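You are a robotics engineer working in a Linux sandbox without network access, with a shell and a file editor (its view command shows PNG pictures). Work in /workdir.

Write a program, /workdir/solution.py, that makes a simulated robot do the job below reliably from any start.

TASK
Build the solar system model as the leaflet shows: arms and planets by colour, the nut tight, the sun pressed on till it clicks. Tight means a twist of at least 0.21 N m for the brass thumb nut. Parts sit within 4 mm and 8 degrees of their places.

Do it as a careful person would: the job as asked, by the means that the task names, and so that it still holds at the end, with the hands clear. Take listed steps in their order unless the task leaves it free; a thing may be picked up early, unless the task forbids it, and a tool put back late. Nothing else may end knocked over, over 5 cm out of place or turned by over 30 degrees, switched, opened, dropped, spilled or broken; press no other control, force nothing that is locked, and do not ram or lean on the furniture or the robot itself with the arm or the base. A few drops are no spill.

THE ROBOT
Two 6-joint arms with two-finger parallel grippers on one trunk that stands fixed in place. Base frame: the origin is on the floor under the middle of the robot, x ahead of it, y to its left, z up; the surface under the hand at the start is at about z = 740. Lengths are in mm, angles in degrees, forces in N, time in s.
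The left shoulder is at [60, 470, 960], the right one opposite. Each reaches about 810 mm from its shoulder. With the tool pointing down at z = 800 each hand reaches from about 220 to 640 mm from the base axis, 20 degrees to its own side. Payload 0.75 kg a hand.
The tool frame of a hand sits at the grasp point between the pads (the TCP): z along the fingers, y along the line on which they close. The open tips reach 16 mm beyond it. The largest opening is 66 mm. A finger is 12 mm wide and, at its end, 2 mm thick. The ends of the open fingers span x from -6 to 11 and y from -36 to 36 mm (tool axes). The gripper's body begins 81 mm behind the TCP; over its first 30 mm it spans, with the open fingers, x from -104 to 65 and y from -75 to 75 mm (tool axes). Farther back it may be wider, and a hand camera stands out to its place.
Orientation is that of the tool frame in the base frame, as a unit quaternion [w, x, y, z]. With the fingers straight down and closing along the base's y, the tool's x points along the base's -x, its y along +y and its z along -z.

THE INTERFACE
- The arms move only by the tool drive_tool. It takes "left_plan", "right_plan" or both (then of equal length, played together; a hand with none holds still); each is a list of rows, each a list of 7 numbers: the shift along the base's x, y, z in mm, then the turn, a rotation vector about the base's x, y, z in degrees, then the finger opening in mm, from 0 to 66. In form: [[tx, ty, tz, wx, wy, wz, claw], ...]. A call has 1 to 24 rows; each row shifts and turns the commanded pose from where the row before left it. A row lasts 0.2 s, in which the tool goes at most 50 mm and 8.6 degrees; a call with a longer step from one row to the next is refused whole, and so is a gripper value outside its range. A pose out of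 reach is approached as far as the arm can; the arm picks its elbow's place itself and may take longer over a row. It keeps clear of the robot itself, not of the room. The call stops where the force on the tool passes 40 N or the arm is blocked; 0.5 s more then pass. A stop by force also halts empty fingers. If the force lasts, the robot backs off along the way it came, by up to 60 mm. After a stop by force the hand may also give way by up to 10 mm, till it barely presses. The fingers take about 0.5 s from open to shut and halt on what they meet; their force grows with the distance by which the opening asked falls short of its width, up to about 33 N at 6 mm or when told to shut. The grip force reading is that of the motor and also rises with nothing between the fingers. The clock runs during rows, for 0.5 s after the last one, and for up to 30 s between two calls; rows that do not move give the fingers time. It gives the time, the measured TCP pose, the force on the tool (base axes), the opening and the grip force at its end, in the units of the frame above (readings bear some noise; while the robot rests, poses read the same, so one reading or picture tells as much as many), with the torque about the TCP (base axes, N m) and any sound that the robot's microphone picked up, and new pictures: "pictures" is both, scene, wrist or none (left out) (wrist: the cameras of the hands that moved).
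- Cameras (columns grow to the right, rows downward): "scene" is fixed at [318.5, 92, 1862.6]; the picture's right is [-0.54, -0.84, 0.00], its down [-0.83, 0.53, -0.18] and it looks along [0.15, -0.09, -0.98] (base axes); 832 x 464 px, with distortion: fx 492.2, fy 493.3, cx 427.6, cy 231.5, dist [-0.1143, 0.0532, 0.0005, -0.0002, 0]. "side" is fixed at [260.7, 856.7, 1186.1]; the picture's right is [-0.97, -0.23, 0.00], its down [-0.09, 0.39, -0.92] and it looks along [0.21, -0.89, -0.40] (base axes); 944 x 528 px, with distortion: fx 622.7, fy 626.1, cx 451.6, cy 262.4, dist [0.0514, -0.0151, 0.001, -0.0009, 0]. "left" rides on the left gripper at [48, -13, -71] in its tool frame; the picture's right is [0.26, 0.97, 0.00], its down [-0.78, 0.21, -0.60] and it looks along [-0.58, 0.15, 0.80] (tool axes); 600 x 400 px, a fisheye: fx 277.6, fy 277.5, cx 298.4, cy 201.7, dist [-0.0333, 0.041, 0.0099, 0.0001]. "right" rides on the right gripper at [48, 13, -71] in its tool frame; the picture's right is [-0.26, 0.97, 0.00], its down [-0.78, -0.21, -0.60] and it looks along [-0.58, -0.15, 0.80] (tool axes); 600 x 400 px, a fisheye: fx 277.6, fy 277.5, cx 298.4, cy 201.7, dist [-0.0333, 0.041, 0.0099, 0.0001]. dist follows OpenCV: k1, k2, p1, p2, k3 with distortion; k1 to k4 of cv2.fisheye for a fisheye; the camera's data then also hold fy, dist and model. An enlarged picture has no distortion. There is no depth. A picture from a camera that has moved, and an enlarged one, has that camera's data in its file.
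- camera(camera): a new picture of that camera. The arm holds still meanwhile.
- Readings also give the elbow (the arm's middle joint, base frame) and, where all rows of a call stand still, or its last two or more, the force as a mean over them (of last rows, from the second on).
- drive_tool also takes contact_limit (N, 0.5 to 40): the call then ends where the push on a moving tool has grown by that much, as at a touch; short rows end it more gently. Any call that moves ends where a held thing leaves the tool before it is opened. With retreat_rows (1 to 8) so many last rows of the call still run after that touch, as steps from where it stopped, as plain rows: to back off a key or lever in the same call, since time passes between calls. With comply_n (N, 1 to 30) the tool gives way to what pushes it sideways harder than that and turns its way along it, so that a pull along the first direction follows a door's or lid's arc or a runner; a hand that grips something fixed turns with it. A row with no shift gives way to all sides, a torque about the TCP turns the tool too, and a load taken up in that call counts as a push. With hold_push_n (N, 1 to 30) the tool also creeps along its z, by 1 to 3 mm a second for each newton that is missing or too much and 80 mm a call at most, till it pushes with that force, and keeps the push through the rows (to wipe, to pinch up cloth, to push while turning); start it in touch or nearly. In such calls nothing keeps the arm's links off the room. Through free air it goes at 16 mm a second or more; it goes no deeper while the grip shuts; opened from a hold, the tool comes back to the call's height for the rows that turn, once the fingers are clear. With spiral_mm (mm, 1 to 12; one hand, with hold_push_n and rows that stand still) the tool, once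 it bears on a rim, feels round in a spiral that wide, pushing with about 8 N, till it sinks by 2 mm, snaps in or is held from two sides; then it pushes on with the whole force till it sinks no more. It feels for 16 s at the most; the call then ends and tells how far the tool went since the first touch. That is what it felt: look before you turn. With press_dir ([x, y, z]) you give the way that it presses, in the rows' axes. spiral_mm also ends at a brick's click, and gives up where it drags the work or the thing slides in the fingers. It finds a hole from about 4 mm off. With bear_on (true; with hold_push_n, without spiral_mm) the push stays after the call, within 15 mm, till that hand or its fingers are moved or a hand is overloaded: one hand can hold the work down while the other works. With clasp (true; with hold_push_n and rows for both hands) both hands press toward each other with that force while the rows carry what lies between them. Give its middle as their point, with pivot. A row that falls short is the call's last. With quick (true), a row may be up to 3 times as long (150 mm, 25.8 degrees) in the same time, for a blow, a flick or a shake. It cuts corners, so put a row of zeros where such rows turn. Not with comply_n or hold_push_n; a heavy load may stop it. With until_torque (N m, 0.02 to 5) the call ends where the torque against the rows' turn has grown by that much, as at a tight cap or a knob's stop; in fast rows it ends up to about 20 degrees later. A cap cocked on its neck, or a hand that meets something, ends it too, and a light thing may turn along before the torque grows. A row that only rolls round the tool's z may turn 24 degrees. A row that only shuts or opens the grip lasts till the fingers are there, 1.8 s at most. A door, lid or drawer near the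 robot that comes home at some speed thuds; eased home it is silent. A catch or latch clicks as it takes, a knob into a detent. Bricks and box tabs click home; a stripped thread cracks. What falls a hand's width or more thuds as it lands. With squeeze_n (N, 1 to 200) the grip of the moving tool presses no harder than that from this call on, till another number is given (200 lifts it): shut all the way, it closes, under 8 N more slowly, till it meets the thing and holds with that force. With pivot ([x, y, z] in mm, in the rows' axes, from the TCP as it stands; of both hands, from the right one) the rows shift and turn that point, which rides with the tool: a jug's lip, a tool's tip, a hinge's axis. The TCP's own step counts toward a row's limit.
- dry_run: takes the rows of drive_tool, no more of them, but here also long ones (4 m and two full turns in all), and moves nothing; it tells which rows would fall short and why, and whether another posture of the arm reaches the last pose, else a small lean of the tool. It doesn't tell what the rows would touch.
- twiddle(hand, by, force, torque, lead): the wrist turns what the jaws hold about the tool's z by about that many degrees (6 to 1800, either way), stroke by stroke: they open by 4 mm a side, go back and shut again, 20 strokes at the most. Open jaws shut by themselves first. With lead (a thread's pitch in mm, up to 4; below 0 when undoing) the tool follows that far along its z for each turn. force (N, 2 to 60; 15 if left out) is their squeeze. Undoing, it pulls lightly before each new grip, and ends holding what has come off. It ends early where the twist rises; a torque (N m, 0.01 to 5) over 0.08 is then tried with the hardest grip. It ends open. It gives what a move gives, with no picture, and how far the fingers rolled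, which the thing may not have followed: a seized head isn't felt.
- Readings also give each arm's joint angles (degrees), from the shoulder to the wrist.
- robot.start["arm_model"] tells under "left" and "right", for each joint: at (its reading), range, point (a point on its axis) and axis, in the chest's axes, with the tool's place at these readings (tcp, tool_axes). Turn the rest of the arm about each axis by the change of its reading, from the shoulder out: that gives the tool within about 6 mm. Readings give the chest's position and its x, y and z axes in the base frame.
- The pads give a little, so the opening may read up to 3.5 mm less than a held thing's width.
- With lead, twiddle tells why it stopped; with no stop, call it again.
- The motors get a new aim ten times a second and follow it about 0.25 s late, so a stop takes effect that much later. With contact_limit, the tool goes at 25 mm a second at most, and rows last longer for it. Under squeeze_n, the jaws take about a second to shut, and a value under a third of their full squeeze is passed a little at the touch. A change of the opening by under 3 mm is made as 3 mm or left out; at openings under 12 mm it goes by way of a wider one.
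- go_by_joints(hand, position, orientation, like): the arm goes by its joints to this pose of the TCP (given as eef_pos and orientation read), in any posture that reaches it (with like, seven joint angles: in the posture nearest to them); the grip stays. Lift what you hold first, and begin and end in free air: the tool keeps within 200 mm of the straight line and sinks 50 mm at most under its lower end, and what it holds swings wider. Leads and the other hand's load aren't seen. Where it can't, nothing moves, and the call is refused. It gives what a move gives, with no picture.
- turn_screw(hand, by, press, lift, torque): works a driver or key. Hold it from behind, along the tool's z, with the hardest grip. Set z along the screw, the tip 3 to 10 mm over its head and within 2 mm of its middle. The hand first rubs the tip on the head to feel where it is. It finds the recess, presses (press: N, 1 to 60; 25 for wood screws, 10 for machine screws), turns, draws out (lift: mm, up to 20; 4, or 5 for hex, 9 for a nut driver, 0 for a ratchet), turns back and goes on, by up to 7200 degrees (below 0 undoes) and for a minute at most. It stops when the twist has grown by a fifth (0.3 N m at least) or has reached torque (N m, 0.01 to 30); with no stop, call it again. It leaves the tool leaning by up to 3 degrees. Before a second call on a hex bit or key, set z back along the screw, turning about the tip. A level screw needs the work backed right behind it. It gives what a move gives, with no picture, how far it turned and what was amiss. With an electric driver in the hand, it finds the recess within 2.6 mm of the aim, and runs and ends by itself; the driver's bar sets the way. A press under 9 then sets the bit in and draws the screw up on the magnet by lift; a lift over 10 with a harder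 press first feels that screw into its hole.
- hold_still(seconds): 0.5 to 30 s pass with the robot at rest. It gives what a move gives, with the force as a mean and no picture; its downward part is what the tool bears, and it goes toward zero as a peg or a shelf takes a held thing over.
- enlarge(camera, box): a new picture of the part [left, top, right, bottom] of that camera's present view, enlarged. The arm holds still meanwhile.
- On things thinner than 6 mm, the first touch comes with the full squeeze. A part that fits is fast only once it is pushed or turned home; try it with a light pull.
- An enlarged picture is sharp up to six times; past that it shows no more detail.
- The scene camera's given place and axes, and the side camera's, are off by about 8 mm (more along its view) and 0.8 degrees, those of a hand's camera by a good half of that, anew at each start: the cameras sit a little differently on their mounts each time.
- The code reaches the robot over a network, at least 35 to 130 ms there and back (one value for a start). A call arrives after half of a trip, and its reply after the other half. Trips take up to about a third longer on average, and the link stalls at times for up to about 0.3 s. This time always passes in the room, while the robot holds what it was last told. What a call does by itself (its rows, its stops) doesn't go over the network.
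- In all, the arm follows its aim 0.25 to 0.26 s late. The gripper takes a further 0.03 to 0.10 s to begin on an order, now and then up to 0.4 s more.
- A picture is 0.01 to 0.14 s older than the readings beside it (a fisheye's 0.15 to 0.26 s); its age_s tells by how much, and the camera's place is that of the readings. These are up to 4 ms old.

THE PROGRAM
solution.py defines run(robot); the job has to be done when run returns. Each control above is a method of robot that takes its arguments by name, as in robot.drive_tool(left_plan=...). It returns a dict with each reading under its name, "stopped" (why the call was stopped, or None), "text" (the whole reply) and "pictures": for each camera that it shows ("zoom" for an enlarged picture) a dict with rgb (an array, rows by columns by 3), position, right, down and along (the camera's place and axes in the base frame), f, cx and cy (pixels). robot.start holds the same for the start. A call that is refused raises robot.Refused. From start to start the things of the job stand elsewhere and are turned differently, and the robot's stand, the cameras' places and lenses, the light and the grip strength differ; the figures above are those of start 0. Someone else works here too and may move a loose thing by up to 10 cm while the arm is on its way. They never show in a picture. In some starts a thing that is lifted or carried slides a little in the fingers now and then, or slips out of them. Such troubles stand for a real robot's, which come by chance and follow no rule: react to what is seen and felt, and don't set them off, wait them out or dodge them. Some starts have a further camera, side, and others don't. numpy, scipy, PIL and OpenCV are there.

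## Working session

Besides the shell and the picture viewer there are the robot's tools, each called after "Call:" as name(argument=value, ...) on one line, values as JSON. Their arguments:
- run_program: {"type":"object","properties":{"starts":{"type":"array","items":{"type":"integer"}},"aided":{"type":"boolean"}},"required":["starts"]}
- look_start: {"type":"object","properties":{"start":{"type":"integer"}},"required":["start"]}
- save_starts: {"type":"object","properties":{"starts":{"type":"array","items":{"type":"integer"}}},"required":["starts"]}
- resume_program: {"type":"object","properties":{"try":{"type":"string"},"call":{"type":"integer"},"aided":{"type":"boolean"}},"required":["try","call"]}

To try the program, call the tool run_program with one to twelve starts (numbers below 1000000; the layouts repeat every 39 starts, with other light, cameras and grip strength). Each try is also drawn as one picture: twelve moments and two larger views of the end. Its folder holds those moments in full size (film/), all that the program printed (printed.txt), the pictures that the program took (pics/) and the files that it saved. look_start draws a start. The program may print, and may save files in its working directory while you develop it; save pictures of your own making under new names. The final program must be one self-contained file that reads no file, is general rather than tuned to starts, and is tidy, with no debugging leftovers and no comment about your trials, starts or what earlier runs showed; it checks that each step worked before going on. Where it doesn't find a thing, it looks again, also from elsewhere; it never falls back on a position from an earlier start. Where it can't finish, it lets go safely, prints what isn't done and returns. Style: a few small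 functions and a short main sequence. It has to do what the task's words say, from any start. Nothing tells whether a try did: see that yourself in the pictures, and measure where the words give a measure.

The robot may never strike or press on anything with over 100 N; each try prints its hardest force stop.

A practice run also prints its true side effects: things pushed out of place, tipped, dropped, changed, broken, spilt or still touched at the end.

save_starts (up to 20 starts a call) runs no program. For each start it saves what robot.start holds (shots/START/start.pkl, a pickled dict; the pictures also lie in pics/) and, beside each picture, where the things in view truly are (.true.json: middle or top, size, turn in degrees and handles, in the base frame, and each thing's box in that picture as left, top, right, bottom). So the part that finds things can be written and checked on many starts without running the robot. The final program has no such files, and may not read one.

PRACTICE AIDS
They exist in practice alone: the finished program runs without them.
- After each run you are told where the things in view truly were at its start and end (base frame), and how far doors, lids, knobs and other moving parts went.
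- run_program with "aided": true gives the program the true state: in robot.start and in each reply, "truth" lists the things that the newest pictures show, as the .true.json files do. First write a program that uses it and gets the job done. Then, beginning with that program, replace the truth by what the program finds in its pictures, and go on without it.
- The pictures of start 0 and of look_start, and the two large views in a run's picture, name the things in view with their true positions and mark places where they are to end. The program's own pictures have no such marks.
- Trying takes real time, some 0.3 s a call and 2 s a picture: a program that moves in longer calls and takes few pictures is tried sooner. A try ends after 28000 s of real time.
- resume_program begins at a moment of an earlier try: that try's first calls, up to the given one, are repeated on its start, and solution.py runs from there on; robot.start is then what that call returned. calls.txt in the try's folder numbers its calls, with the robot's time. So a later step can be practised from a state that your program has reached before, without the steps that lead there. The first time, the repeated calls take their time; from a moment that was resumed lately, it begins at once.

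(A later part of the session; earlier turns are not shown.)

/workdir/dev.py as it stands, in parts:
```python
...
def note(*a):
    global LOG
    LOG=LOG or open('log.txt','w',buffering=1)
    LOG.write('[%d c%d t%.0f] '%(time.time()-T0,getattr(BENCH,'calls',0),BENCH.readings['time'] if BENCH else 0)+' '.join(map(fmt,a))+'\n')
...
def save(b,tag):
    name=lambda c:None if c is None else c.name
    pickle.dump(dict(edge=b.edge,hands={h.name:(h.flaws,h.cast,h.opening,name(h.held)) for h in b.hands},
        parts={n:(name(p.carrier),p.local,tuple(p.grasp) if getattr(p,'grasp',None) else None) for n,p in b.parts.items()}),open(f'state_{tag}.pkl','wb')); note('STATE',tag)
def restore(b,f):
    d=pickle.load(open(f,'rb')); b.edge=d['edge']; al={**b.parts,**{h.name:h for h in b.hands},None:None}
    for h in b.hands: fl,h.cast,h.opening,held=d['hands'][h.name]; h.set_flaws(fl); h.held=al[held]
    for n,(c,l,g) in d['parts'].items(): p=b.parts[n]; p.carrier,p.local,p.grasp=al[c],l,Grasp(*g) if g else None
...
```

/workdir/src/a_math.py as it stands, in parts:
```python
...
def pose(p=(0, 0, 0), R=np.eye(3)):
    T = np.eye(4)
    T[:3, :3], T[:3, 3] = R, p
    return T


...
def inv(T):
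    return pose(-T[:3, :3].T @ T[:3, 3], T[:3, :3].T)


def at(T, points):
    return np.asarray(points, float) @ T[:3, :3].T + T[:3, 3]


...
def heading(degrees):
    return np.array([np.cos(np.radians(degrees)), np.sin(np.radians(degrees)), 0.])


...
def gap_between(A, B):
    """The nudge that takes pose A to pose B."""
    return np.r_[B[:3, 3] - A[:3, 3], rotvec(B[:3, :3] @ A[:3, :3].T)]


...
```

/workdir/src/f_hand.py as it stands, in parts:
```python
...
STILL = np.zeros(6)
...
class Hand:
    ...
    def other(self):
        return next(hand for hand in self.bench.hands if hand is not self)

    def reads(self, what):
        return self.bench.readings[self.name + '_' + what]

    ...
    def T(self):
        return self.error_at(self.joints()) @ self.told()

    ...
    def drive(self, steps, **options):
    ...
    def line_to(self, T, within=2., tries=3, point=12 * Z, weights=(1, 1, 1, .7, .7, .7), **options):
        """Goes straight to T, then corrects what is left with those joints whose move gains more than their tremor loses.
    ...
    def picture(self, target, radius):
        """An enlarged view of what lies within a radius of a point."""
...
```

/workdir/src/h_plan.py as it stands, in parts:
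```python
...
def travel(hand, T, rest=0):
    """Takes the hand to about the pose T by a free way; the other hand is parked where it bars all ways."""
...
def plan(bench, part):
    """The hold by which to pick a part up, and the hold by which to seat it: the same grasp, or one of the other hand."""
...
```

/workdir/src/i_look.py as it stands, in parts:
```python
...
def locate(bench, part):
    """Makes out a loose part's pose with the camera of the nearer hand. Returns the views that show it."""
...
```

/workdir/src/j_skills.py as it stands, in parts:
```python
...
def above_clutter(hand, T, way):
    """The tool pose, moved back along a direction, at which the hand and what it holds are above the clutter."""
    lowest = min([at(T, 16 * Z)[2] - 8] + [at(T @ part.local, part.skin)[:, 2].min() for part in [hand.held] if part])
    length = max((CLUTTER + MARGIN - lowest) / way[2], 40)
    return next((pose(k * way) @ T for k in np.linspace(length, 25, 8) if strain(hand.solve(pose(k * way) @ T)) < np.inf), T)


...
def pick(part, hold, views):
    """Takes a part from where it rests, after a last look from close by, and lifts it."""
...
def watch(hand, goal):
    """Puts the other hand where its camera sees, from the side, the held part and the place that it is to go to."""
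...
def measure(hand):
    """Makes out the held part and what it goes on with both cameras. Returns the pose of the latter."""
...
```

```bash
cd /workdir && cat src/j_skills.py x1.py x2.py x3.py; cat mk lg; cat devlib.py show.py
```

```text
# ---------------------------------------------------------------- handling
def above_clutter(hand, T, way):
    """The tool pose, moved back along a direction, at which the hand and what it holds are above the clutter."""
    lowest = min([at(T, 16 * Z)[2] - 8] + [at(T @ part.local, part.skin)[:, 2].min() for part in [hand.held] if part])
    length = max((CLUTTER + MARGIN - lowest) / way[2], 40)
    return next((pose(k * way) @ T for k in np.linspace(length, 25, 8) if strain(hand.solve(pose(k * way) @ T)) < np.inf), T)


def withdraw(hand):
    """Draws the open hand back along its fingers."""
    T = hand.T
    hand.line_to(T @ pose(-18 * Z), within=4, tries=2, mm=9)
    hand.line_to(above_clutter(hand, T, -T[:3, 2]), within=8, tries=2)


def take(hand, part, grasp):
    """Shuts the fingers on a part, which they centre, and checks by their gap that they hold it."""
    T = part.T
    hand.set_opening(0)
    gap = hand.reads('finger_gap')
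    note('gap', gap, grasp.width, gap_between(hand.T, T @ grasp.G))
    if not -5 < gap - grasp.width < 2.5:
        hand.set_opening(grasp.width + 14)
        raise Trouble(f'the {hand.name} hand missed the {part.name}')
    hand.held, part.grasp = part, grasp
    off = at(inv(hand.T) @ T, grasp.point) - at(inv(grasp.G), grasp.point)
    part.put(hand.T @ pose(off * [1, 0, 1]) @ inv(grasp.G), hand)


def pick(part, hold, views):
    """Takes a part from where it rests, after a last look from close by, and lifts it."""
    hand, G = hold.hand, inv(part.T) @ hold.T @ hold.grasp.G
    hand.opening = hold.opening
    travel(hand, above_clutter(hand, part.T @ G, -(part.T @ G)[:3, 2]))
    hand.line_to(part.T @ G @ pose(-30 * Z), within=2, rest=2)
    view = hand.picture(at(part.T, hold.grasp.point), min(part.size + 15, 55))
    T, _, score = refine([view] + views[-2:], part, part.T, about_middle(part, part.T, 3, 3), hand.bench.solids(part), 3.)
    note('last look', score, overlap([view], part, T), gap_between(part.T, T))
    part.put(T)
    hand.line_to(T @ G @ pose(-12 * Z), within=1.5, tries=3)
    note('near', gap_between(hand.T, T @ G @ pose(-12 * Z)))
    hand.line_to(T @ G, within=1.3, tries=3, mm=5)
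    take(hand, part, hold.grasp)
    start = hand.T
    hand.line_to(pose(22 * Z) @ start, within=4, tries=2, mm=8)
    hand.line_to(above_clutter(hand, start, Z), within=8, tries=2, mm=20)
    note('lifted', hand.reads('finger_gap'))


def let_go(hand, play):
    part, hand.held = hand.held, None
    if part.carrier is hand:
        part.put(part.T)
    hand.set_opening(hand.reads('finger_gap') + 2 * play + 1)


def watch(hand, goal):
    """Puts the other hand where its camera sees, from the side, the held part and the place that it is to go to."""
    bench, part, other = hand.bench, hand.held, hand.other
    near = part.core[np.linalg.norm(part.core, axis=1) < 45]
    points, across = np.vstack([at(part.T, near), at(goal, near[::3]) + 4 * Z]), hand.T[:3, 1]

    def wish(sights, q):
        return ((angle(sights, -Z) - 65) / 20) ** 2 + (np.abs(sights @ across) - .7) ** 2 * 4

    travel(other, vantage(other, points, bench.solids(part, part.on) + hand.solids(), wish, (150, 330)), rest=3)


def in_hand(hand, part, mm, degrees):
    """Covariance of a held part's pose: it may have slid and turned between the pads."""
    J, R = np.eye(6), block_diag(hand.T[:3, :3], hand.T[:3, :3])
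    J[:3, 3:] = np.radians(np.cross(np.eye(3), part.T[:3, :3] @ part.grasp.point))
    tilt = degrees if part.kind in ('ball', 'sun') else degrees / 2
    return J @ R @ spread([mm, mm / 2, mm], [tilt, degrees, tilt]) @ R.T @ J.T


def measure(hand):
    """Makes out the held part and what it goes on with both cameras. Returns the pose of the latter."""
    bench, part = hand.bench, hand.held
    on, middle = part.on, part.T[:3, 3] - 12 * Z
    views = [h.picture(middle, 60 if on is bench.base else 48) for h in (hand, hand.other)]
    for view in views:
        view.hiders = view.hiders + bench.solids(on, part)
    T, _, share, views = fit(views, on.solids, on.T, spread([3, 3, 1.5], [.3, .3, 2]), placed(part.solids, part.T), reaches(views, part.T, 4))
    for view in views:
        view.slack = .15
    held, _, score = refine(views, part, part.T, in_hand(hand, part, 2, 4), placed(on.solids, T), 3.)
    note('measure', share, gap_between(on.T, T), score, gap_between(part.T, held))
    part.put(held, hand)
    return T


def hand_over(part, give, take_hold):
    """Passes the held part to the other hand."""
    giver, taker, bench = give.hand, take_hold.hand, give.hand.bench
    T = meeting(give, take_hold)
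    taker.opening = min(take_hold.grasp.width + 14, OPEN)
    travel(giver, T @ give.grasp.G)
    giver.line_to(T @ give.grasp.G, within=5)
    travel(taker, part.T @ take_hold.grasp.G @ pose(-60 * Z))
    taker.line_to(part.T @ take_hold.grasp.G @ pose(-35 * Z), within=2, rest=2)
    views = [h.picture(at(part.T, take_hold.grasp.point), min(part.size + 15, 55)) for h in (taker, giver)]
    T, _, score = refine(views, part, part.T, about_middle(part, part.T, 3, 4), (), 3.)
    note('handover look', score, gap_between(part.T, T))
    part.put(T, giver)
    taker.line_to(T @ take_hold.grasp.G @ pose(-12 * Z), within=1.5, tries=3)
    taker.line_to(T @ take_hold.grasp.G, within=1.3, tries=3, mm=5)
    take(taker, part, take_hold.grasp)
    let_go(giver, 6)
    giver.line_to(giver.T @ pose(-60 * Z), within=8, tries=2, mm=15)
def experiment(b):
    for h in b.hands: h.swing([h.solve(parking(h))])
    tiles=overview(b); note('edge',b.edge)
    T,share=find_base(tiles[1],b.base); b.base.put(T); note('base',share,T[:3,3],bearing(T[:3,0]))
    for p in b.parts.values():
        if p is not b.base:
            s=find_from_above(b,tiles,p); note(p.name,s,None if p.T is None else (p.centre,int(angle(p.T[:3,2],Z))))
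    save(b,'survey')
    for h in b.hands:
        calibrate(h); travel(h,parking(h)); note(h.flaws.reshape(7,6))
    save(b,'cal')
    for p in b.parts.values():
        if p is not b.base and p.T is not None:
            try: locate(b,p); note(p.name,p.centre,int(angle(p.T[:3,2],Z)))
            except Trouble as e: note(e)
    save(b,'all')
def state(h): return (h.T[:3,3], np.array(h.reads('contact_force')), np.array(h.reads('ft_torque'))*10, h.reads('finger_gap'))
def resight(b,h):
    v=look(h,b.base,span=(200,330)); T,s=find_base(v,b.base); note('base',s,gap_between(b.base.T,T)); b.base.put(upright(T))
def seat(hold,part):
    h=hold.hand; b=h.bench; spin=inv(part.goal)@hold.T
    tool=lambda goal,up: pose(up*Z)@goal@inv(part.local)
    goal=part.goal@spin
    travel(h,above_clutter(h,tool(goal,0),Z)); h.line_to(above_clutter(h,tool(goal,0),Z),within=4)
    h.line_to(tool(goal,26),within=1.5); watch(h,goal)
    goal=measure(h)@part.seat@spin
    for i in range(5):
        h.line_to(tool(goal,19.5),within=.6,tries=1); note('hover',gap_between(part.T,pose(19.5*Z)@goal))
    h.drive([STILL]*2); goal=measure(h)@part.seat@spin; note('hover2',gap_between(part.T,pose(19.5*Z)@goal))
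    h.line_to(tool(goal,17.5),within=.6,tries=2); note('entry',gap_between(part.T,goal),*state(h))
    for i in range(4):
        d=gap_between(part.T,goal)
        if d[2]>-1: break
        h.shift(np.r_[0,0,max(d[2]-1,-9),0,0,0],mm=3); note('down',gap_between(part.T,goal),*state(h))
    measure(h); note('seen',gap_between(part.T,goal))
    let_go(h,4); withdraw(h); part.put(part.goal,part.on)
    v=h.other.picture(part.centre,part.size+20); T,C,s=refine([v],part,part.T,about_middle(part,part.T,3,3),b.solids(part),3.); note('after',s,gap_between(part.T,T))
def install(b,part):
    for h in b.hands: h.opening=66
    views=locate(b,part); t=time.time(); give,put=plan(b,part); note('PLAN',part.name,time.time()-t,*[(x.hand.name,round(x.cost,1),x.grasp.point,x.grasp.width,int(angle((x.T@x.grasp.G)[:3,2],-Z)),x.opening) for x in (give,put)])
    pick(part,give,views)
    if put.hand is not give.hand: hand_over(part,give,put); give.hand.opening=66
    seat(put,part); save(b,part.name.replace(' ','_'))
def experiment(b):
    restore(b,'../011_start0/state_base.pkl'); L,R=b.hands; base=b.base
    resight(b,R); h=R; h.opening=30
    tool=pose(at(base.T,64*Z),facing(-140))@pose([-1.7,0,0])
    travel(h,pose(70*Z)@tool); h.line_to(pose(60*Z)@tool); h.line_to(tool,within=1,tries=4); h.set_opening(0); note('shut',*state(h))
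    base.put(base.T,h); h.shift(np.r_[0,0,8.,0,0,0]); B=base.T; goal=pose([368,-10,740],rot(40*Z)); d=gap_between(B,goal); G=inv(base.local)
    drag(h,[nudge(B,d*t)@G for t in np.linspace(0,1,8)[1:]]); note('moved',gap_between(base.T,goal),*state(h))
    h.shift(np.r_[0,0,-8.,0,0,0]); base.put(upright(base.T)); h.set_opening(30); h.line_to(pose(80*Z)@h.T,within=8,mm=15); h.opening=66
    resight(b,R); resight(b,L); note(base.T[:3,3],bearing(base.T[:3,0])); save(b,'base')
    for n in ('uranus','earth'): install(b,b.parts[n+' arm'])
def experiment(b):
    restore(b,'../010_start0/state_all.pkl'); L,R=b.hands; out=[]
    for h in b.hands: h.swing([h.solve(parking(h))])
    for h in b.hands:
        for k in range(8):
            T=pose([370,0,900]+RANDOM.normal(0,20,3),facing(RANDOM.uniform(0,200)*-h.side+180*0+(0 if k%2 else 0)+(60*-h.side),RANDOM.uniform(5,30),-90*h.side))
            if strain(h.solve(T))>2: continue
            h.swing([h.solve(pose(25*Z)@T)]); e=[h.miss(pose(25*Z)@T)[:3]]
            for i in range(5): h.line_to(T,within=.0,tries=1); e.append(h.miss(T)[:3])
            h.line_to(pose(-4*Z)@T,within=0,tries=1); e.append(h.miss(pose(-4*Z)@T)[:3])
            note(h.name,*e,h.miss(T)[3:])
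        h.swing([h.solve(parking(h))])
#!/bin/bash
cd /workdir; cat src/[a-y]_*.py dev.py $1 > solution.py; python3 -m py_compile solution.py
#!/bin/bash
cd /workdir; d=$(ls -d runs/* | tail -1); [ -n "$1" ] && d=$(ls -d runs/*$1* | tail -1); echo $d; grep -v "] pic " $d/log.txt | cut -c1-${W:-230}
import glob,pickle,sys,time
for _f in sorted(glob.glob('/workdir/src/[a-y]_*.py')): exec(compile(open(_f).read(),_f,'exec'))
from mont import mont
np.set_printoptions(precision=2,suppress=True,linewidth=200)
def draw(view,items,img=None,scale=1):
    img=np.clip(view.rgb[...,::-1],0,255).astype(np.uint8).copy() if img is None else img
    if scale!=1: img=cv2.resize(img,None,fx=scale,fy=scale,interpolation=cv2.INTER_CUBIC)
    for solids,T,col in items:
        P,uv,n,a,b=outline(view,solids,T,spacing=5/scale)[:5]
        for p in (uv+.5)*scale-.5: cv2.circle(img,(int(round(p[0])),int(round(p[1]))),0 if scale<2 else 1,col,-1)
    return img
def load(f): return pickle.load(open(f,'rb'))
def tpose(st,h):
    q=st[h+'_orientation']; return pose(st[h+'_eef_pos'],Rotation.from_quat([*q[1:],q[0]]).as_matrix())
def getview(run,n):
    d=load(f'/workdir/runs/{run}/v{n:03d}.pkl'); v=View.__new__(View); v.__dict__=d
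    v.rgb=cv2.imdecode(d['rgb'],1)[...,::-1].astype(np.float32); v.cells=colour_cell(v.rgb*np.exp(-np.insert(v.cast,1,0)).astype(np.float32))
    hs=[]
    for s in d['hiders']:
        o=(Hull if s['kind']=='hull' else Solid).__new__(Hull if s['kind']=='hull' else Solid); o.__dict__=s; hs.append(o)
    v.hiders=hs; return v
def label(im,t): cv2.putText(im,str(t),(5,28),0,1,(0,255,0),2); return im
from devlib import *
run=sys.argv[1]; cols=int(sys.argv[2]); w=int(sys.argv[3]); over='-o' in sys.argv; ims=[]; P=make_parts() if over else {}
ns=[]
for a in sys.argv[4:]:
    if a[0]!='-': ns+=list(range(int(a.split('-')[0]),int(a.split('-')[-1])+1))
for n in ns:
    v=getview(run,n); items=[]
    if over:
        try: parts=load(f'/workdir/runs/{run}/v{n+1:03d}.pkl')['parts'] if '-n' in sys.argv else v.parts
        except Exception: parts=v.parts
        items=[(P[k].solids,T,(0,255,0)) for k,T in parts.items()]
    im=draw(v,items,scale=1); s=max(im.shape[:2]); im=cv2.copyMakeBorder(im,0,s-im.shape[0],0,s-im.shape[1],0); ims.append(label(im,f'{n}{v.hand[0]}'))
mont(ims,'tmp/m.png',cols,w)
```

```bash
cd /workdir && cat src/b_colour.py src/b_vision.py
```

```text
# ---------------------------------------------------------------- colours
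# Each paint: its colour in good light, how much it may gleam, and how common it is in a picture.
PAINTS = {
    'table': ((196, 183, 160), .02, 8), 'wood': ((216, 180, 122), .02, 8), 'black': ((34, 33, 33), .02, 2),
    'floor': ((150, 75, 48), .03, 1), 'navy': ((34, 44, 92), .06, 1), 'brass': ((160, 118, 22), .03, 1),
    'brown': ((140, 82, 46), .02, 1), 'sun': ((236, 168, 20), .03, 1), 'grey': ((120, 120, 126), .15, 1),
    'white': ((222, 218, 216), .08, 1), 'blue': ((32, 82, 172), .15, 1), 'red': ((190, 34, 40), .15, 1),
    'orange': ((226, 114, 46), .15, 1), 'yellow': ((212, 180, 48), .15, 1), 'teal': ((36, 160, 154), .15, 1),
    'purple': ((112, 60, 170), .15, 1), 'hole': ((44, 34, 20), .0, .2), 'stone': ((134, 131, 128), .1, .3),
    'rust': ((178, 54, 38), .1, .5), 'amber': ((208, 126, 50), .05, .5), 'gold': ((200, 164, 44), .08, .5)}
PAINT = {name: i for i, name in enumerate([*PAINTS, 'unknown'])}
UNKNOWN = PAINT['unknown']
PALE = [PAINT[name] for name in ('grey', 'white', 'stone')]
BINS = np.array([72, 72, 14])
RANDOM = np.random.default_rng(0)


def tint(rgb):
    """Red and blue against green, and the brightness, all as logarithms."""
    logs = np.log(rgb + 6.)
    return np.stack([logs[..., 0] - logs[..., 1], logs[..., 2] - logs[..., 1], logs.max(-1)], -1)


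def colour_cell(rgb):
    t = tint(rgb)
    place = np.concatenate([.5 + np.arcsinh(t[..., :2] / .3) / 6, (t[..., 2:] - 2.8) / 2.8], -1)
    return np.clip(place * BINS, 0, BINS - 1).astype(np.int32) @ np.array([BINS[1] * BINS[2], BINS[2], 1], np.int32)


def paint_beliefs(n=100000):
    """For each paint and each cell of the colour space: the belief that a pixel shows that paint, where it is looked for."""
    odds = []
    for colour, gleam, _ in PAINTS.values():
        shade = np.exp(RANDOM.triangular(-2.6, -.1, .7, (n, 1)))
        white = shade * RANDOM.exponential(1, (n, 1)) * RANDOM.choice([.006, gleam, 4 * gleam], (n, 1), p=[.67, .25, .08])
        light = shade * (np.array(colour) / 255 * RANDOM.normal(1, .022, (n, 3))) ** 2.2 + white
        rgb = np.clip(255 * light ** (1 / 2.2) + RANDOM.normal(0, 1.5, (n, 3)), 0, 255)
        counts = np.bincount(colour_cell(rgb), minlength=BINS.prod()).reshape(BINS) / n
        odds.append((.9 * gaussian_filter(counts, .6) + .1 * gaussian_filter(counts, (2.5, 2.5, 1))).ravel())
    odds, weight = np.array(odds), np.array([[paint[2]] for paint in PAINTS.values()])
    beliefs = 6 * odds / ((odds * weight).sum(0) + (6 - weight) * odds + 1e-5)
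    return np.vstack([beliefs, 0 * beliefs[0]]).astype(np.float32)


BELIEF = paint_beliefs()


def white_balance(rgb, cast):
    """The colour cast of a picture, told from the table in it; the cast given is kept where little of the table shows."""
    t = tint(rgb[::4, ::4].reshape(-1, 3))
    t = t[(t[:, 2] > 4.5) & (t[:, 2] < 5.5), :2] - tint(np.array(PAINTS['table'][0]))[:2]
    found = cast
    for width in (.06, .04, .03):
        near = np.exp(-.5 * ((t - found) ** 2).sum(1) / width ** 2)
        found = (near @ t + 300 * cast) / (near.sum() + 300)
    return found


# ---------------------------------------------------------------- pictures
class View:
    """A picture with its lens and the pose T of its camera (x right, y down, z along the view)."""

    def __init__(self, picture, cast=np.zeros(2)):
        self.rgb = cv2.GaussianBlur(picture['rgb'].astype(np.float32), (0, 0), .9)
        self.cast = white_balance(self.rgb, cast)
        self.cells = colour_cell(self.rgb * np.exp(-np.insert(self.cast, 1, 0)).astype(np.float32))
        self.size = np.array(self.rgb.shape[1::-1])
        self.f = np.array([picture['f'], picture.get('fy', picture['f'])])
        self.c = np.array([picture['cx'], picture['cy']])
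        self.lens, self.k = picture.get('model'), picture.get('dist')
        self.T = self.told = pose(picture['position'], axes(picture['along'], picture['right']))
        self.hiders, self.slack = [], .7

    def shifted(self, pixels):
        view = copy.copy(self)
        view.c = self.c + pixels
        return view

    def pixels(self, points):
        p = at(inv(self.T), points)
        xy = p[..., :2] / np.maximum(p[..., 2:], 1.)
        r = np.maximum(np.linalg.norm(xy, axis=-1, keepdims=True), 1e-9)
        return xy * self._bend(r) / r * self.f + self.c

    def rays(self, pixels):
        xy = (np.asarray(pixels, float) - self.c) / self.f
        r = np.maximum(np.linalg.norm(xy, axis=-1, keepdims=True), 1e-9)
        table = np.tan(np.linspace(0, 1.45, 400))
        xy = xy / r * (np.interp(r, self._bend(table), table) if self.lens else r)
        return unit(np.concatenate([xy, np.ones_like(r)], -1)) @ self.T[:3, :3].T

    def _bend(self, r):
        if self.lens == 'fisheye':
            t = np.arctan(r)
            return t * (1 + sum(k * t ** (2 * i + 2) for i, k in enumerate(self.k)))
        if self.lens:
            s = np.minimum(r, 1.2) ** 2
            return r * (1 + self.k[0] * s + self.k[1] * s * s)
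        return r

    def on_level(self, pixels, z):
        d = self.rays(pixels)
        return self.T[:3, 3] + d * (z - self.T[2, 3]) / np.minimum(d[..., 2:], -1e-3)

    def cell(self, pixels):
        u, v = np.moveaxis(np.clip(pixels + .5, 0, self.size - 1).astype(int), -1, 0)
        return self.cells[v, u]

    def inside(self, pixels, margin=2):
        return ((pixels > margin) & (pixels < self.size - 1 - margin)).all(-1)


def sample(image, pixels):
    """Values of an image at an array of sub-pixel places."""
    flat = pixels.reshape(-1, 2).astype(np.float32)
    padded = np.pad(flat, ((0, 1024 - len(flat) % 1024), (0, 0))).reshape(-1, 1024, 2)
    out = cv2.remap(image, padded, None, cv2.INTER_LINEAR, borderMode=cv2.BORDER_REPLICATE)
    return out.reshape(-1, *image.shape[2:])[:len(flat)].reshape(pixels.shape[:-1] + image.shape[2:])


# ---------------------------------------------------------------- solids
class Solid:
    """A box, an upright cylinder or a ball, with its half sizes, in the frame T of a part."""

    def __init__(self, kind, T, half, colour):
        self.kind, self.T, self.half, self.colour = kind, T, np.array(half, float), colour

    def moved(self, T):
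        solid = copy.copy(self)
        solid.T = T @ self.T
        return solid

    def hit(self, eye, rays):
        """Distance to the first hit of each ray (inf for a miss), and the surface normal there."""
        o, d, h = at(inv(self.T), eye), rays @ self.T[:3, :3], self.half
        d = np.where(np.abs(d) < 1e-9, 1e-9, d)
        near, far = np.minimum((-h - o) / d, (h - o) / d), np.maximum((-h - o) / d, (h - o) / d)
        curved = {'box': 0, 'rod': 2, 'ball': 3}[self.kind]
        if curved:
            a, b = (d[:, :curved] ** 2).sum(1), d[:, :curved] @ o[:curved]
            square = b * b - a * (o[:curved] @ o[:curved] - h[0] ** 2)
            root = np.sqrt(np.maximum(square, 0))
            near[:, :curved] = np.where(square > 0, (-b - root) / a, 1e9)[:, None]
            far[:, :curved] = ((-b + root) / a)[:, None]
        t, face = near.max(1), near.argmax(1)
        normal = -np.sign(d) * np.eye(3)[face]
        if curved:
            radial = (o + d * t[:, None]) * (np.arange(3) < curved) / h[0]
            normal = np.where((face < curved)[:, None], radial, normal)
        return np.where((t < far.min(1)) & (t > 0), t, np.inf), normal @ self.T[:3, :3].T

    def distance(self, points):
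        p = np.abs(at(inv(self.T), points))
        if self.kind == 'ball':
            return np.linalg.norm(p, axis=-1) - self.half[0]
        if self.kind == 'rod':
            p = np.stack([np.hypot(p[..., 0], p[..., 1]), p[..., 2]], -1)
        out = p - self.half[-p.shape[-1]:]
        return np.linalg.norm(np.maximum(out, 0), axis=-1) + np.minimum(out.max(-1), 0)

    def edges(self, eye, step):
        """Points and tangents, about a step apart, on all lines that may show as edges from the eye."""
        o, h = at(inv(self.T), eye), self.half
        lines, circles = [], []
        if self.kind == 'box':
            for i in range(3):
                a, b, c = np.roll(np.diag(h), -i, 0)
                lines += [(s * b + t * c, a) for s in (-1, 1) for t in (-1, 1) if h[i] > .2 and (h[2] > .2 or i == 2 or (s, t)[1 - i] > 0)]
        elif self.kind == 'rod':
            circles = [(s * h[2] * Z, h[0], np.eye(3)) for s in ((-1, 1) if h[2] > .2 else (1,))]
            if h[2] > .2 and norm(o[:2]) > 1.1 * h[0]:
                spread = np.degrees(np.arccos(h[0] / norm(o[:2])))
                lines = [(h[0] * heading(bearing(o) + s * spread), h[2] * Z) for s in (-1, 1)]
        elif norm(o) > h[0]:
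            k = (h[0] / norm(o)) ** 2
            circles = [(o * k, h[0] * np.sqrt(1 - k), axes(o, [.3, .5, .8]))]
        P, D = [np.zeros((0, 3))], [np.zeros((0, 3))]
        for middle, reach in lines:
            n = int(np.clip(2 * norm(reach) / step, 2, 40))
            P.append(middle + ((np.arange(n) + 1.) / (n + 1) * 2 - 1)[:, None] * reach)
            D.append(np.tile(unit(reach), (n, 1)))
        for middle, radius, R in circles:
            t = np.linspace(0, 2 * np.pi, int(np.clip(6.3 * radius / step, 10, 90)), endpoint=False)[:, None]
            P.append(middle + radius * (np.cos(t) * R[:, 0] + np.sin(t) * R[:, 1]))
            D.append(np.cos(t) * R[:, 1] - np.sin(t) * R[:, 0])
        return at(self.T, np.vstack(P)), np.vstack(D) @ self.T[:3, :3].T


class Hull(Solid):
    """The convex hull of some corners."""

    def __init__(self, corners, colour):
        middle = corners.mean(0)
        super().__init__('hull', pose(middle), np.abs(corners - middle).max(0), colour)
        planes = np.unique(ConvexHull(corners - middle).equations.round(4), axis=0)
        self.normals, self.offsets = planes[:, :3], planes[:, 3]

    def hit(self, eye, rays):
        slope = rays @ self.T[:3, :3] @ self.normals.T + 1e-12
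        t = -(self.normals @ at(inv(self.T), eye) + self.offsets) / slope
        near, far = np.where(slope < 0, t, -np.inf), np.where(slope > 0, t, np.inf).min(1)
        t = near.max(1)
        return np.where((t < far) & (t > 0), t, np.inf), self.normals[near.argmax(1)] @ self.T[:3, :3].T

    def distance(self, points):
        return (at(inv(self.T), points) @ self.normals.T + self.offsets).max(-1)


class Room:
    """Solids to keep clear of."""

    def __init__(self, solids):
        self.solids = [s for s in solids if s.half[2] > .2]
        self.middles = np.array([s.T[:3, 3] for s in self.solids])
        self.bounds = np.array([norm(s.half) for s in self.solids])

    def clearance(self, points, radii, far):
        """The least distance between the solids and balls about the points; told up to far."""
        near = cdist(self.middles, points) - radii - self.bounds[:, None] < far
        return min([far] + [(self.solids[i].distance(points[near[i]]) - radii[near[i]]).min() for i in np.flatnonzero(near.any(1))])


def box(low, high, colour, T=np.eye(4)):
    low, high = np.array(low, float), np.array(high, float)
    return Solid('box', T @ pose((low + high) / 2), (high - low) / 2, colour)


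def rod(radius, z0, z1, colour, x=0., y=0.):
    return Solid('rod', pose([x, y, (z0 + z1) / 2]), [radius, radius, (z1 - z0) / 2], colour)


def ball(radius, z, colour):
    return Solid('ball', pose([0, 0, z]), [radius] * 3, colour)


def placed(solids, T):
    return [s.moved(T) for s in solids]


def cast(solids, eye, rays):
    """Which solid each ray meets first (-1 for none), how far off, and the normal there."""
    offsets = np.array([s.T[:3, 3] for s in solids]) - eye
    wide = (offsets ** 2).sum(1) - (offsets @ rays.T).max(1, initial=0) ** 2 > [s.half @ s.half for s in solids]
    hits = [(np.full(len(rays), np.inf), rays) if missed else s.hit(eye, rays) for s, missed in zip(solids, wide)]
    t = np.array([h[0] for h in hits])
    first, rows = t.argmin(0), np.arange(len(rays))
    depth = t[first, rows]
    return np.where(np.isfinite(depth), first, -1), depth, np.array([h[1] for h in hits])[first, rows]


def paints_seen(solids, first, normals):
    """The paints that rays meet. Grey and white take the colour of the light from the table where they do not face up."""
    paints = np.array([PAINT[s.colour] for s in solids] + [UNKNOWN])[first]
    return np.where(np.isin(paints, PALE) & (normals[:, 2] < .45), UNKNOWN, paints)


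def outline(view, solids, T, hiders=(), spacing=7.):
    """The edges of a part at pose T that show in a view: points in the part's frame, their pixels,
    normals in the picture, and the colours on the near and the far side of each normal."""
    eye, world = view.T[:3, 3], placed(solids, T)
    found = [s.edges(eye, spacing * norm(s.T[:3, 3] - eye) / view.f[0]) for s in world]
    P, D = (np.vstack([f[i] for f in found]) for i in (0, 1))
    owner = np.repeat(np.arange(len(world)), [len(f[0]) for f in found])
    uv = view.pixels(P)
    along = view.pixels(P + .1 * D) - uv
    keep = view.inside(uv, 4) & ((P - eye) @ view.T[:3, 2] > 20)
    keep &= np.linalg.norm(along, axis=1) > .025 * view.f[0] / np.linalg.norm(P - eye, axis=1)
    P, uv, owner, n = P[keep], uv[keep], owner[keep], unit(along[keep]) @ [[0, 1], [-1, 0]]
    world = world + list(hiders) + view.hiders
    reach = np.linalg.norm(P - eye, axis=1)
    (i, di, ni), (j, dj, nj) = (cast(world, eye, view.rays(uv + s * .6 * n)) for s in (-1, 1))
    di, dj = np.minimum(di, 1e5), np.minimum(dj, 1e5)
    slack = 1.5 + 4 * reach / view.f[0]
    own = ((i == owner) | (j == owner)) & (np.minimum(di, dj) > reach - slack - 2)
    a, b = paints_seen(world, i, ni), paints_seen(world, j, nj)
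    colours = np.array([s.colour for s in world] + [''])
    differ = (colours[i] != colours[j]) | ((ni * nj).sum(1) < .7) | (np.abs(di - dj) > 2 * slack + 2)
    keep = own & differ
    return at(inv(T), P[keep]), uv[keep], n[keep], a[keep], b[keep]
```

```bash
cd /workdir && cat src/c_fit.py src/d_find.py
```

```text
# ---------------------------------------------------------------- fitting a part to its edges
def edge_score(near, far, a, b):
    """How well the colour cells on the two sides of a place speak for an edge between the paints a and b."""
    a, b = a[:, None], b[:, None]
    contrast = np.maximum(BELIEF[a, near] - BELIEF[a, far], BELIEF[b, far] - BELIEF[b, near])
    crease = np.where(a == UNKNOWN, .6, np.minimum(BELIEF[a, near], BELIEF[a, far]))
    return np.clip(.15 + np.where(a == b, .75 * crease, 1.5 * contrast), .1, 1)


def scan(view, uv, n, a, b, reach):
    """Along each normal, the offsets and strengths of the three likeliest places of its edge."""
    s = np.arange(-reach - 3, reach + 4.)
    line = uv[:, None] + s[:, None] * n[:, None]
    side = (n @ [[0, 1], [-1, 0]])[:, None]
    c = sum(sample(view.rgb, line + k * side) for k in (-1.5, 0, 1.5)) / 3
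    step = np.linalg.norm(c[:, 2:] - c[:, :-2], axis=2)
    before, here, after = step[:, 1:-3], step[:, 2:-2], step[:, 3:-1]
    offset = s[3:-3] + np.clip((before - after) / np.minimum(2 * (before - 2 * here + after), -1e-6), -.5, .5)
    strength = here ** 2 / (here ** 2 + (5 + .05 * c[:, 3:-3].mean(2)) ** 2) * ((here >= before) & (here > after))
    cells = view.cell(line)
    strength = strength * edge_score(cells[:, :-6], cells[:, 6:], a, b) * view.inside(line[:, 3:-3])
    best = np.argsort(-strength, axis=1)[:, :3]
    return np.take_along_axis(offset, best, 1), np.take_along_axis(strength, best, 1)


def slide(view, solids, T, hiders, reach):
    """T shifted across the line of sight to where the outline matches best, within reach (mm)."""
    P, uv, n, a, b = outline(view, solids, T, hiders, 12.)
    if len(P) < 8:
        return T, 0.
    middle = at(T, P.mean(0))
    distance = norm(middle - view.T[:3, 3])
    radius = reach * view.f[0] / distance
    step = max(2., radius / 16)
    g = np.arange(-int(radius / step), int(radius / step) + 1) * step
    shifts = np.array([(u, v) for u in g for v in g if np.hypot(u, v) <= radius])
    image = cv2.GaussianBlur(view.rgb, (0, 0), step / 2)
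    places = uv[:, None] + shifts
    near, far = (sample(image, places + s * step * n[:, None]) for s in (-1, 1))
    d = np.linalg.norm(far - near, axis=2)
    score = d / (d + 10 + .1 * (near + far).mean(2)) * edge_score(*(view.cell(places + s * step * n[:, None]) for s in (-1, 1)), a, b) * view.inside(places)
    score = score.mean(0) * (1 - .15 * (shifts ** 2).sum(1) / radius ** 2)
    ray = view.rays(view.pixels(middle) + shifts[score.argmax()])
    return pose(T[:3, 3] + view.T[:3, 3] + distance * ray - middle, T[:3, :3]), float(score.max())


def matches(view, solids, T, hiders, reach):
    """A part's edges near pose T in a view: the offsets and strengths of the picture's edges beside them,
    and how each moves with a nudge of the pose and with a shift of the picture."""
    P, uv, n, a, b = outline(view, solids, T, hiders)
    moves = [((view.pixels(at(nudge(T, d), P)) - uv) * n).sum(1) / .01 for d in .01 * np.eye(6)]
    return (*scan(view, uv, n, a, b, reach), np.column_stack(moves), n)


def fit(views, solids, T, prior, hiders=(), reaches=(10, 7, 4, 3), about=None):
    """The pose near T that lays a part's outline on the edges in the views, each of which may be off by its slack.
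    prior is the covariance of the pose about T. Returns the pose, its covariance, the share of the outline found,
    and the views as shifted."""
    about, size = T if about is None else about, 6 + 2 * len(views)
    slack = [view.slack * view.f[0] / norm(view.T[:3, 3] - T[:3, 3]) for view in views]
    stiffness = np.linalg.inv(block_diag(prior, np.diag(np.repeat(slack, 2) ** 2)))
    shift = np.zeros((len(views), 2))
    for reach in reaches:
        seen = [matches(view.shifted(s), solids, T, hiders, reach) for view, s in zip(views, shift)]
        offset, strength, moves = (np.vstack([m[i] for m in seen]) for i in range(3))
        J, step = np.hstack([moves, block_diag(*[m[3] for m in seen])]), np.zeros(size)
        pull = stiffness @ np.r_[gap_between(T, about), -shift.ravel()]
        for sigma in np.maximum(reach / np.array([1.5, 2, 2, 3, 3, 4, 4]), 1):
            w = strength * np.exp(-.5 * ((offset - (J @ step)[:, None]) / sigma) ** 2)
            w /= (w.sum(1, keepdims=True) + .12) * (sigma ** 2 + 5)
            H = stiffness + (J.T * w.sum(1)) @ J
            step = np.linalg.solve(H, pull + J.T @ (w * offset).sum(1))
        T, shift = nudge(T, step), shift + step[6:].reshape(-1, 2)
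    found = (strength * np.exp(-.5 * ((offset - (J @ step)[:, None]) / 1.5) ** 2)).max(1)
    return T, np.linalg.inv(H)[:6, :6], found.sum() / (len(found) + 3), [v.shifted(s) for v, s in zip(views, shift)]


def spread(mm, degrees):
    return np.diag(np.r_[np.broadcast_to(mm, 3), np.broadcast_to(degrees, 3)] ** 2.)


# ---------------------------------------------------------------- finding a part anywhere in a picture
def cloud(solids, low, high, n):
    """n random points whose distance from the surface of the solids lies between low (inside) and high (outside)."""
    points = np.vstack([at(s.T, RANDOM.uniform(-1, 1, (int(40 * n * s.half.max() ** .5), 3)) * (s.half + max(high, 0)))
                        for s in solids])
    depth = np.min([s.distance(points) for s in solids], 0)
    return RANDOM.permutation(points[(depth > low) & (depth < high)])[:n]


def glance(views, part, guesses):
    """A quick score for each of many poses: the part's paints inside it, none around it, and resting on the table."""
    points = np.einsum('nij,kj->nki', guesses[:, :3, :3], np.vstack([part.core, part.halo])) + guesses[:, None, :3, 3]
    paints = np.r_[part.core_paints, [PAINT[part.colour]] * len(part.halo)]
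    weights = np.r_[np.full(len(part.core), 1 / len(part.core)), np.full(len(part.halo), -.5 / len(part.halo))]
    score = 0.
    for view in views:
        uv = view.pixels(points)
        score = score + (BELIEF[paints, view.cell(uv)] * view.inside(uv)) @ weights / len(views)
    lowest = points[:, :len(part.core), 2].min(1) - TABLE
    return score - .01 * np.maximum(-lowest - 2, 0) - .001 * np.maximum(lowest - 14, 0)


def spots(view, part, where):
    """Places on the table's level under each patch of the part's colour that is of a likely size."""
    count, label, stats, middles = cv2.connectedComponentsWithStats((BELIEF[PAINT[part.colour]][view.cells] > .5).view(np.uint8))
    places = view.on_level(middles, TABLE + 20)
    area = stats[:, 4] * (np.linalg.norm(places - view.T[:3, 3], axis=1) / view.f[0]) ** 2 / part.area
    likely = np.abs(np.log(area + 1e-9)) + 9 * ~where(places)
    return [RANDOM.choice(np.argwhere(label == i)[:, ::-1], 600) for i in np.argsort(likely)[:5] if i and likely[i] < 2.3]


def seeds(view, part, pixels):
    """Random resting poses of the part that each cover one of the pixels."""
    n = len(pixels)
    R = Rotation.from_rotvec(RANDOM.uniform(0, 2 * np.pi, (n, 1)) * Z).as_matrix() @ RANDOM.choice(part.rests, n)
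    core = np.einsum('nij,kj->nki', R, part.core[part.core_paints == PAINT[part.colour]])
    point = core[np.arange(n), RANDOM.integers(0, core.shape[1], n)]
    height = TABLE + RANDOM.uniform(1, 13, n) + point[:, 2] - core[..., 2].min(1)
    return poses(view.on_level(pixels, height[:, None]) - point, R)


def distinct(part, guesses, scores, count, apart=15):
    """The best-scoring poses that differ from one another."""
    marks = np.einsum('nij,kj->nki', guesses[:, :3, :3], part.marks) + guesses[:, None, :3, 3]
    chosen, scores = [], scores.copy()
    while len(chosen) < count and scores.max() > -1:
        chosen.append(scores.argmax())
        scores[np.linalg.norm(marks - marks[chosen[-1]], axis=2).max(1) < apart] = -1
    return guesses[chosen]


def climb(views, part, guesses):
    """Each pose improved by random steps of falling size; returns the poses and their scores."""
    n, tries = len(guesses), 30
    for size in (1, 1, .7, .7, .5, .5, .35, .25):
        step = RANDOM.normal(0, size, (n, tries, 6)) * (RANDOM.random((n, tries, 6)) < .5) * (np.arange(tries) > 0)[:, None]
        turns = Rotation.from_rotvec((step[..., 3:] * part.wobble).reshape(-1, 3), degrees=True).as_matrix()
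        trial = np.repeat(guesses @ pose(part.middle), tries, 0)
        trial[:, :3, 3] += 4 * step[..., :3].reshape(-1, 3)
        trial[:, :3, :3] = trial[:, :3, :3] @ turns
        trial = trial @ pose(-part.middle)
        scores = glance(views, part, trial).reshape(n, tries)
        guesses = trial.reshape(n, tries, 4, 4)[np.arange(n), scores.argmax(1)]
    return guesses, scores.max(1)


def overlap(views, part, T, hiders=()):
    """How well the part's paints in the views cover its drawing at pose T and no more, from 0 to 1."""
    both, either = 0., 1e-6
    for view in views:
        uv = view.pixels(at(T, part.halo))
        low, high = uv.min(0), uv.max(0)
        low, high = low - .15 * (high - low).max(), high + .15 * (high - low).max()
        grid = np.stack(np.meshgrid(*np.linspace(low, high, 60).T), -1).reshape(-1, 2)
        grid = grid[view.inside(grid)]
        if len(grid):
            world = placed(part.solids, T) + list(hiders) + view.hiders
            first, _, normals = cast(world, view.T[:3, 3], view.rays(grid))
            paints, cells = paints_seen(world, first, normals), view.cell(grid)
            own = (first < len(part.solids)) & (paints != UNKNOWN)
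            both += BELIEF[paints[own], cells[own]].sum()
            either += own.sum() + (BELIEF[PAINT[part.colour], cells[first < 0]] ** 2).sum()
    return both / either


def about_middle(part, T, mm, degrees):
    """Covariance of a pose that may be off by so much at the part's middle, and turned about it."""
    J = np.eye(6)
    J[:3, 3:] = np.radians(np.cross(np.eye(3), T[:3, :3] @ part.middle))
    return J @ spread(mm, degrees) @ J.T


def reaches(views, T, mm):
    """How many pixels far to look for edges in each round of a fit that may begin so many mm off."""
    first = np.clip(max(mm * v.f[0] / norm(v.T[:3, 3] - T[:3, 3]) for v in views), 4, 24)
    return np.geomspace(first, 3, 3 + int(first / 6)).round()


def refine(views, part, T, prior, hiders=(), reach=2.):
    """The part's outline fitted to the views from within reach (mm). Returns the pose, its covariance and a score."""
    T, covariance, share, views = fit(views, part.solids, T, prior, hiders, reaches(views, T, reach))
    return T, covariance, share * overlap(views, part, T, hiders)


def variants(views, part, T, hiders):
    """The likeliest poses that leave the part's main solid where it is, told by its lesser solids."""
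    guesses = T @ pose(part.middle) @ part.spins @ pose(-part.middle)
    lesser = part.solids[0].distance(part.core) > 1
    points = (np.einsum('nij,kj->nki', guesses[:, :3, :3], part.core[lesser]) + guesses[:, None, :3, 3]).reshape(-1, 3)
    paints, scores = np.tile(part.core_paints[lesser], len(guesses)), -.3 * np.maximum(TABLE - 3 - points[:, 2], 0)
    for view in views:
        eye, uv = view.T[:3, 3], view.pixels(points)
        first, depth, _ = cast(placed(part.solids[:1], T) + list(hiders) + view.hiders, eye, unit(points - eye))
        shows = (depth > np.linalg.norm(points - eye, axis=1)) & ((first != 0) | (paints != PAINT[part.colour]))
        scores += (BELIEF[paints, view.cell(uv)] - .35) * shows * view.inside(uv)
    scores = scores.reshape(len(guesses), -1).sum(1) / (20 * len(views)) + .03 * guesses[:, 2, 2]
    return distinct(part, guesses, np.maximum(scores, -.99), 3)


def find(views, part, where, hiders=()):
    """The likeliest pose of a part in the views among the places allowed, with its score (0 if none is seen)."""
    guesses = [seeds(view, part, pixels) for view in views for pixels in spots(view, part, where)]
    if not guesses:
        return None, 0.
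    guesses = np.vstack(guesses)
    guesses, scores = climb(views, part, distinct(part, guesses, glance(views, part, guesses), 10, 25))
    rough = []
    for T in distinct(part, guesses, scores, 2, 25):
        T = fit(views, part.solids[:1], T, about_middle(part, T, 4, 12), hiders, reaches(views, T, 3.))[0]
        rough += list(variants(views, part, T, hiders))
    fits = [refine(views, part, T, about_middle(part, T, 3, 15), hiders) for T in rough]
    T, _, score = max(fits, key=lambda found: found[2])
    return T, score
```

```bash
cd /workdir && ls runs; sed -n '24,110p' runs/012_start0/calls.txt | cut -c1-150; ./lg 012
```

```text
003_start0
004_start0
005_start0
006_start1
006_start34
006_start6
006_start8
007_start8
008_start22
008_start27
008_start3
008_start5
009_start0
010_start0
010_start3
011_start0
012_start0
013_start0
014_start0
015_start0
24 43.0 s enlarge
25 47.4 s drive_tool
26 47.5 s enlarge
27 51.3 s drive_tool
28 51.4 s enlarge
29 53.6 s drive_tool
30 54.4 s drive_tool
31 55.4 s drive_tool
32 56.2 s drive_tool
33 57.2 s drive_tool
34 58.1 s drive_tool
35 58.9 s drive_tool
36 59.7 s drive_tool
37 61.1 s drive_tool
38 61.9 s drive_tool
39 64.0 s drive_tool
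40 64.8 s drive_tool
41 66.3 s drive_tool
42 68.2 s drive_tool
43 69.2 s drive_tool
44 72.6 s drive_tool
45 72.7 s enlarge
46 74.9 s drive_tool
47 75.0 s enlarge
48 78.8 s drive_tool
49 78.9 s enlarge
50 84.4 s drive_tool
51 86.0 s drive_tool
52 86.1 s enlarge
53 93.5 s drive_tool
54 96.5 s drive_tool
55 97.9 s drive_tool
56 99.1 s drive_tool
57 99.2 s enlarge
58 100.1 s drive_tool
59 100.9 s drive_tool
60 102.0 s drive_tool
61 103.1 s drive_tool
62 104.5 s drive_tool
63 105.8 s drive_tool
64 106.8 s drive_tool
65 108.2 s drive_tool
66 111.3 s drive_tool
67 112.2 s drive_tool
68 113.2 s drive_tool
69 114.1 s drive_tool
70 114.9 s drive_tool
71 119.7 s drive_tool
72 119.8 s enlarge
73 120.0 s enlarge
74 121.2 s drive_tool
75 122.0 s drive_tool
76 122.9 s drive_tool
77 123.7 s drive_tool
78 124.5 s drive_tool
79 125.5 s drive_tool
80 125.7 s enlarge
81 125.8 s enlarge
82 126.8 s drive_tool
83 127.7 s drive_tool
84 129.1 s drive_tool
85 130.5 s drive_tool
86 131.9 s drive_tool
87 133.3 s drive_tool
88 133.4 s enlarge
89 133.5 s enlarge
90 135.1 s drive_tool
91 136.3 s drive_tool
92 137.5 s drive_tool
93 138.7 s drive_tool
94 138.8 s enlarge
95 144.7 s drive_tool
96 144.8 s enlarge
97 149.6 s drive_tool
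98 149.7 s enlarge
99 156.5 s drive_tool
100 158.1 s drive_tool
101 159.3 s drive_tool
102 159.4 s enlarge
103 160.3 s drive_tool
104 161.1 s drive_tool
105 161.9 s drive_tool
106 162.7 s drive_tool
107 163.8 s drive_tool
108 164.6 s drive_tool
109 165.4 s drive_tool
110 166.2 s drive_tool
runs/012_start0
[48 c2 t51] base 0.70 [  0.7  -0.3   0.    0.    0.  -27.4]
[55 c11 t61] shut [337.2   9.1 801.8] [-3.6 -3.9  1.5] [ 0.6  0.7 -0.4] 7.60
[59 c13 t64] moved [13.4 -6.4 -0.9  0.2 -1.2 -0.7] [356.1  -3.2 802.6] [-14.1 -17.4  -5.5] [-0.9 -2.9 -0.1] 7.80
[67 c19 t73] base 0.73 [  0.5  -0.8   0.    0.    0.  -12. ]
[70 c21 t75] base 0.61 [-0.5 -0.1  0.   0.   0.   0. ]
[70 c21 t75] [355.8  -3.3 740. ] 28.63
[70 c21 t75] STATE base
[80 c26 t86] locate uranus arm 2 0.62 [ 0.2  0.1  0.   0.1  0.  -0. ]
[81 c26 t86] PLAN uranus arm 1.39 ('left', np.float64(1.3), array([8., 0., 5.]), 12, 8, 30) ('left', np.float64(2.9), array([8., 0., 5.]), 12, 8, 22)
[91 c31 t99] last look 0.53 0.81 [-0.4 -0.  -0.3 -0.1 -0.5  0.1]
[93 c33 t101] near [-0.4 -0.2  0.5  0.   0.2 -0.4]
[94 c35 t103] REPLY drive_tool stopped in row 1 (left hand): the force on the tool changed by as much as was asked; the commanded pose now lies on the row's line, as far along as the tool got stopped in row 1 (left hand): the forc
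[96 c36 t104] gap 10.80 12 [ 1.5  0.1  3.2 -0.2 -0.4  0.1]
[101 c39 t108] lifted 10.80
[117 c47 t120] measure 0.68 [ 0.6  0.7 -0.2 -0.  -0.   0.1] 0.43 [-0.4 -0.8  0.8 -0.4 -0.3 -0.6]
[118 c48 t121] hover [ 4.   0.5 -0.8 -0.2 -0.3  0.3]
[118 c49 t122] hover [ 0.7  1.4 -0.8  0.1  0.1  0.1]
[119 c50 t123] hover [-1.9  1.2 -0.3  0.4  0.3 -0.1]
[120 c51 t124] hover [-1.  -1.4  1.7 -0.1  0.1 -0.1]
[121 c52 t124] hover [-0.4 -2.6  0.5 -0.7 -0.2 -0.1]
[124 c55 t126] measure 0.68 [ 0.7  0.5  0.3  0.  -0.1  0. ] 0.47 [-0.4 -0.2  0.5 -0.2  0.2 -0.2]
[124 c55 t126] hover2 [-0.1 -2.5  0.4 -0.4 -0.5  0.1]
[126 c57 t128] entry [ -1.3   2.1 -17.7   0.6   0.2   0.1] [377.4 -38.5 812.1] [ 3.7 -5.1  2. ] [ 2.2  1.4 -0.4] 10.80
[128 c58 t129] down [ -2.4   3.7 -16.    1.1   0.5   0.1] [378.5 -39.9 810.5] [ 4.5 -7.  10.3] [ 2.9  2.3 -0.1] 10.80
[130 c59 t130] down [ -3.8   6.1 -15.4   1.7   1.    0. ] [379.8 -42.2 810. ] [ 0.  -0.4 13.6] [3.2 2.7 0. ] 10.80
[132 c60 t132] down [ -6.1   9.8 -12.6   2.7   1.6  -0. ] [381.9 -45.6 807.3] [ 3.7 -4.1 16.7] [ 2.7  2.3 -0.1] 10.80
[134 c61 t133] down [-7.2 11.9 -9.2  3.3  1.9  0. ] [383.  -47.6 804. ] [ 1.9 -3.2 19.5] [ 2.2  1.3 -0.4] 10.80
[136 c63 t133] measure 0.61 [ 1.2  1.1 -0.5  0.1 -0.3  0.1] 0.04 [-0.5  1.4 -0.9  4.1  1.4 -0.7]
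[136 c63 t133] seen [-6.7 10.5 -8.3 -0.9  0.5  0.7]
[144 c68 t139] after 0.02 [ 1.2  0.9  1.4  1.8  0.8 -2.1]
[144 c68 t139] STATE uranus_arm
[154 c72 t150] locate earth arm 2 0.56 [-0.7  0.3  0.3  0.6 -0.4 -0. ]
[156 c72 t150] PLAN earth arm 1.37 ('left', np.float64(1.2), array([55.3,  0. ,  5. ]), 10.0, 3, 28.0) ('right', np.float64(2.2), array([6.3, 0. , 5. ]), 12, 0, 22)
[163 c76 t159] last look 0.52 0.83 [ 0.4 -0.1 -0.1  0.   0.  -0. ]
[165 c80 t163] near [-0.2  1.7  1.2  0.1  0.1  0.1]
[170 c85 t168] gap 8.80 10.00 [ 0.1 -1.6  1.  -0.3 -0.2 -0.3]
[173 c88 t171] lifted 8.80
[182 c92 t178] Traceback (most recent call last):
  File "solution.py", line 1429, in run
    try: experiment(BENCH)
         ~~~~~~~~~~^^^^^^^
  File "solution.py", line 1467, in experiment
    for n in ('uranus','earth'): install(b,b.parts[n+' arm'])
                                 ~~~~~~~^^^^^^^^^^^^^^^^^^^^^
  File "solution.py", line 1456, in install
    if put.hand is not give.hand: hand_over(part,give,put); give.hand.opening=66
                                  ~~~~~~~~~^^^^^^^^^^^^^^^
  File "solution.py", line 1372, in hand_over
    travel(taker, part.T @ take_hold.grasp.G @ pose(-60 * Z))
    ~~~~~~^^^^^^^^^^^^^^^^^^^^^^^^^^^^^^^^^^^^^^^^^^^^^^^^^^^
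  File "solution.py", line 1008, in travel
    raise Trouble(f'the {hand.name} hand has no free way')
<run_path>.Trouble: the right hand has no free way
```

```bash
cd /workdir && cat > x4.py <<'EOF'
def state(h): return (h.T[:3,3], np.array(h.reads('contact_force')), h.reads('finger_gap'))
def experiment(b):
    restore(b,'../012_start0/state_base.pkl'); L,R=b.hands; base=b.base
    part=b.parts['uranus arm']
    views=locate(b,part); give,hold=plan(b,part); pick(part,give,views)
    h=hold.hand
    tool=lambda goal,up: pose(up*Z)@goal@inv(part.local)
    goal=part.goal
    travel(h,above_clutter(h,tool(goal,0),Z)); h.line_to(above_clutter(h,tool(goal,0),Z),within=4)
    h.line_to(tool(goal,26),within=1.5); watch(h,goal)
    save(b,'hover')
    for k,(off,push,sp) in enumerate([(0,5,3),(0,5,0),(2,5,3),(2,8,4),(3,5,4)]):
        h.line_to(tool(goal,23),within=2,rest=2)
        goal=measure(h)@part.seat
        tip=at(part.local,-15*Z)
        m=h.line_to(pose(off*heading(100*k))@tool(goal,18),within=1.2,tries=4,point=tip,weights=(1,1,.4,.5,.5,.5))
        note('TRIAL',k,off,push,sp,m,gap_between(part.T,goal))
        o=dict(spiral_mm=sp) if sp else {}
        r=h.drive([STILL]*(3 if sp else 12),hold_push_n=push,press_dir=[0,0,-1],**o); h.slack=np.zeros(6)
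        note('pushed',gap_between(part.T,goal),*state(h))
        v=h.other.picture(part.T[:3,3],50)
        h.line_to(pose(22*Z)@h.T,within=4,tries=2,mm=6); note('up',gap_between(part.T,goal))
EOF
./mk x4.py
```

```text
(no output)
```

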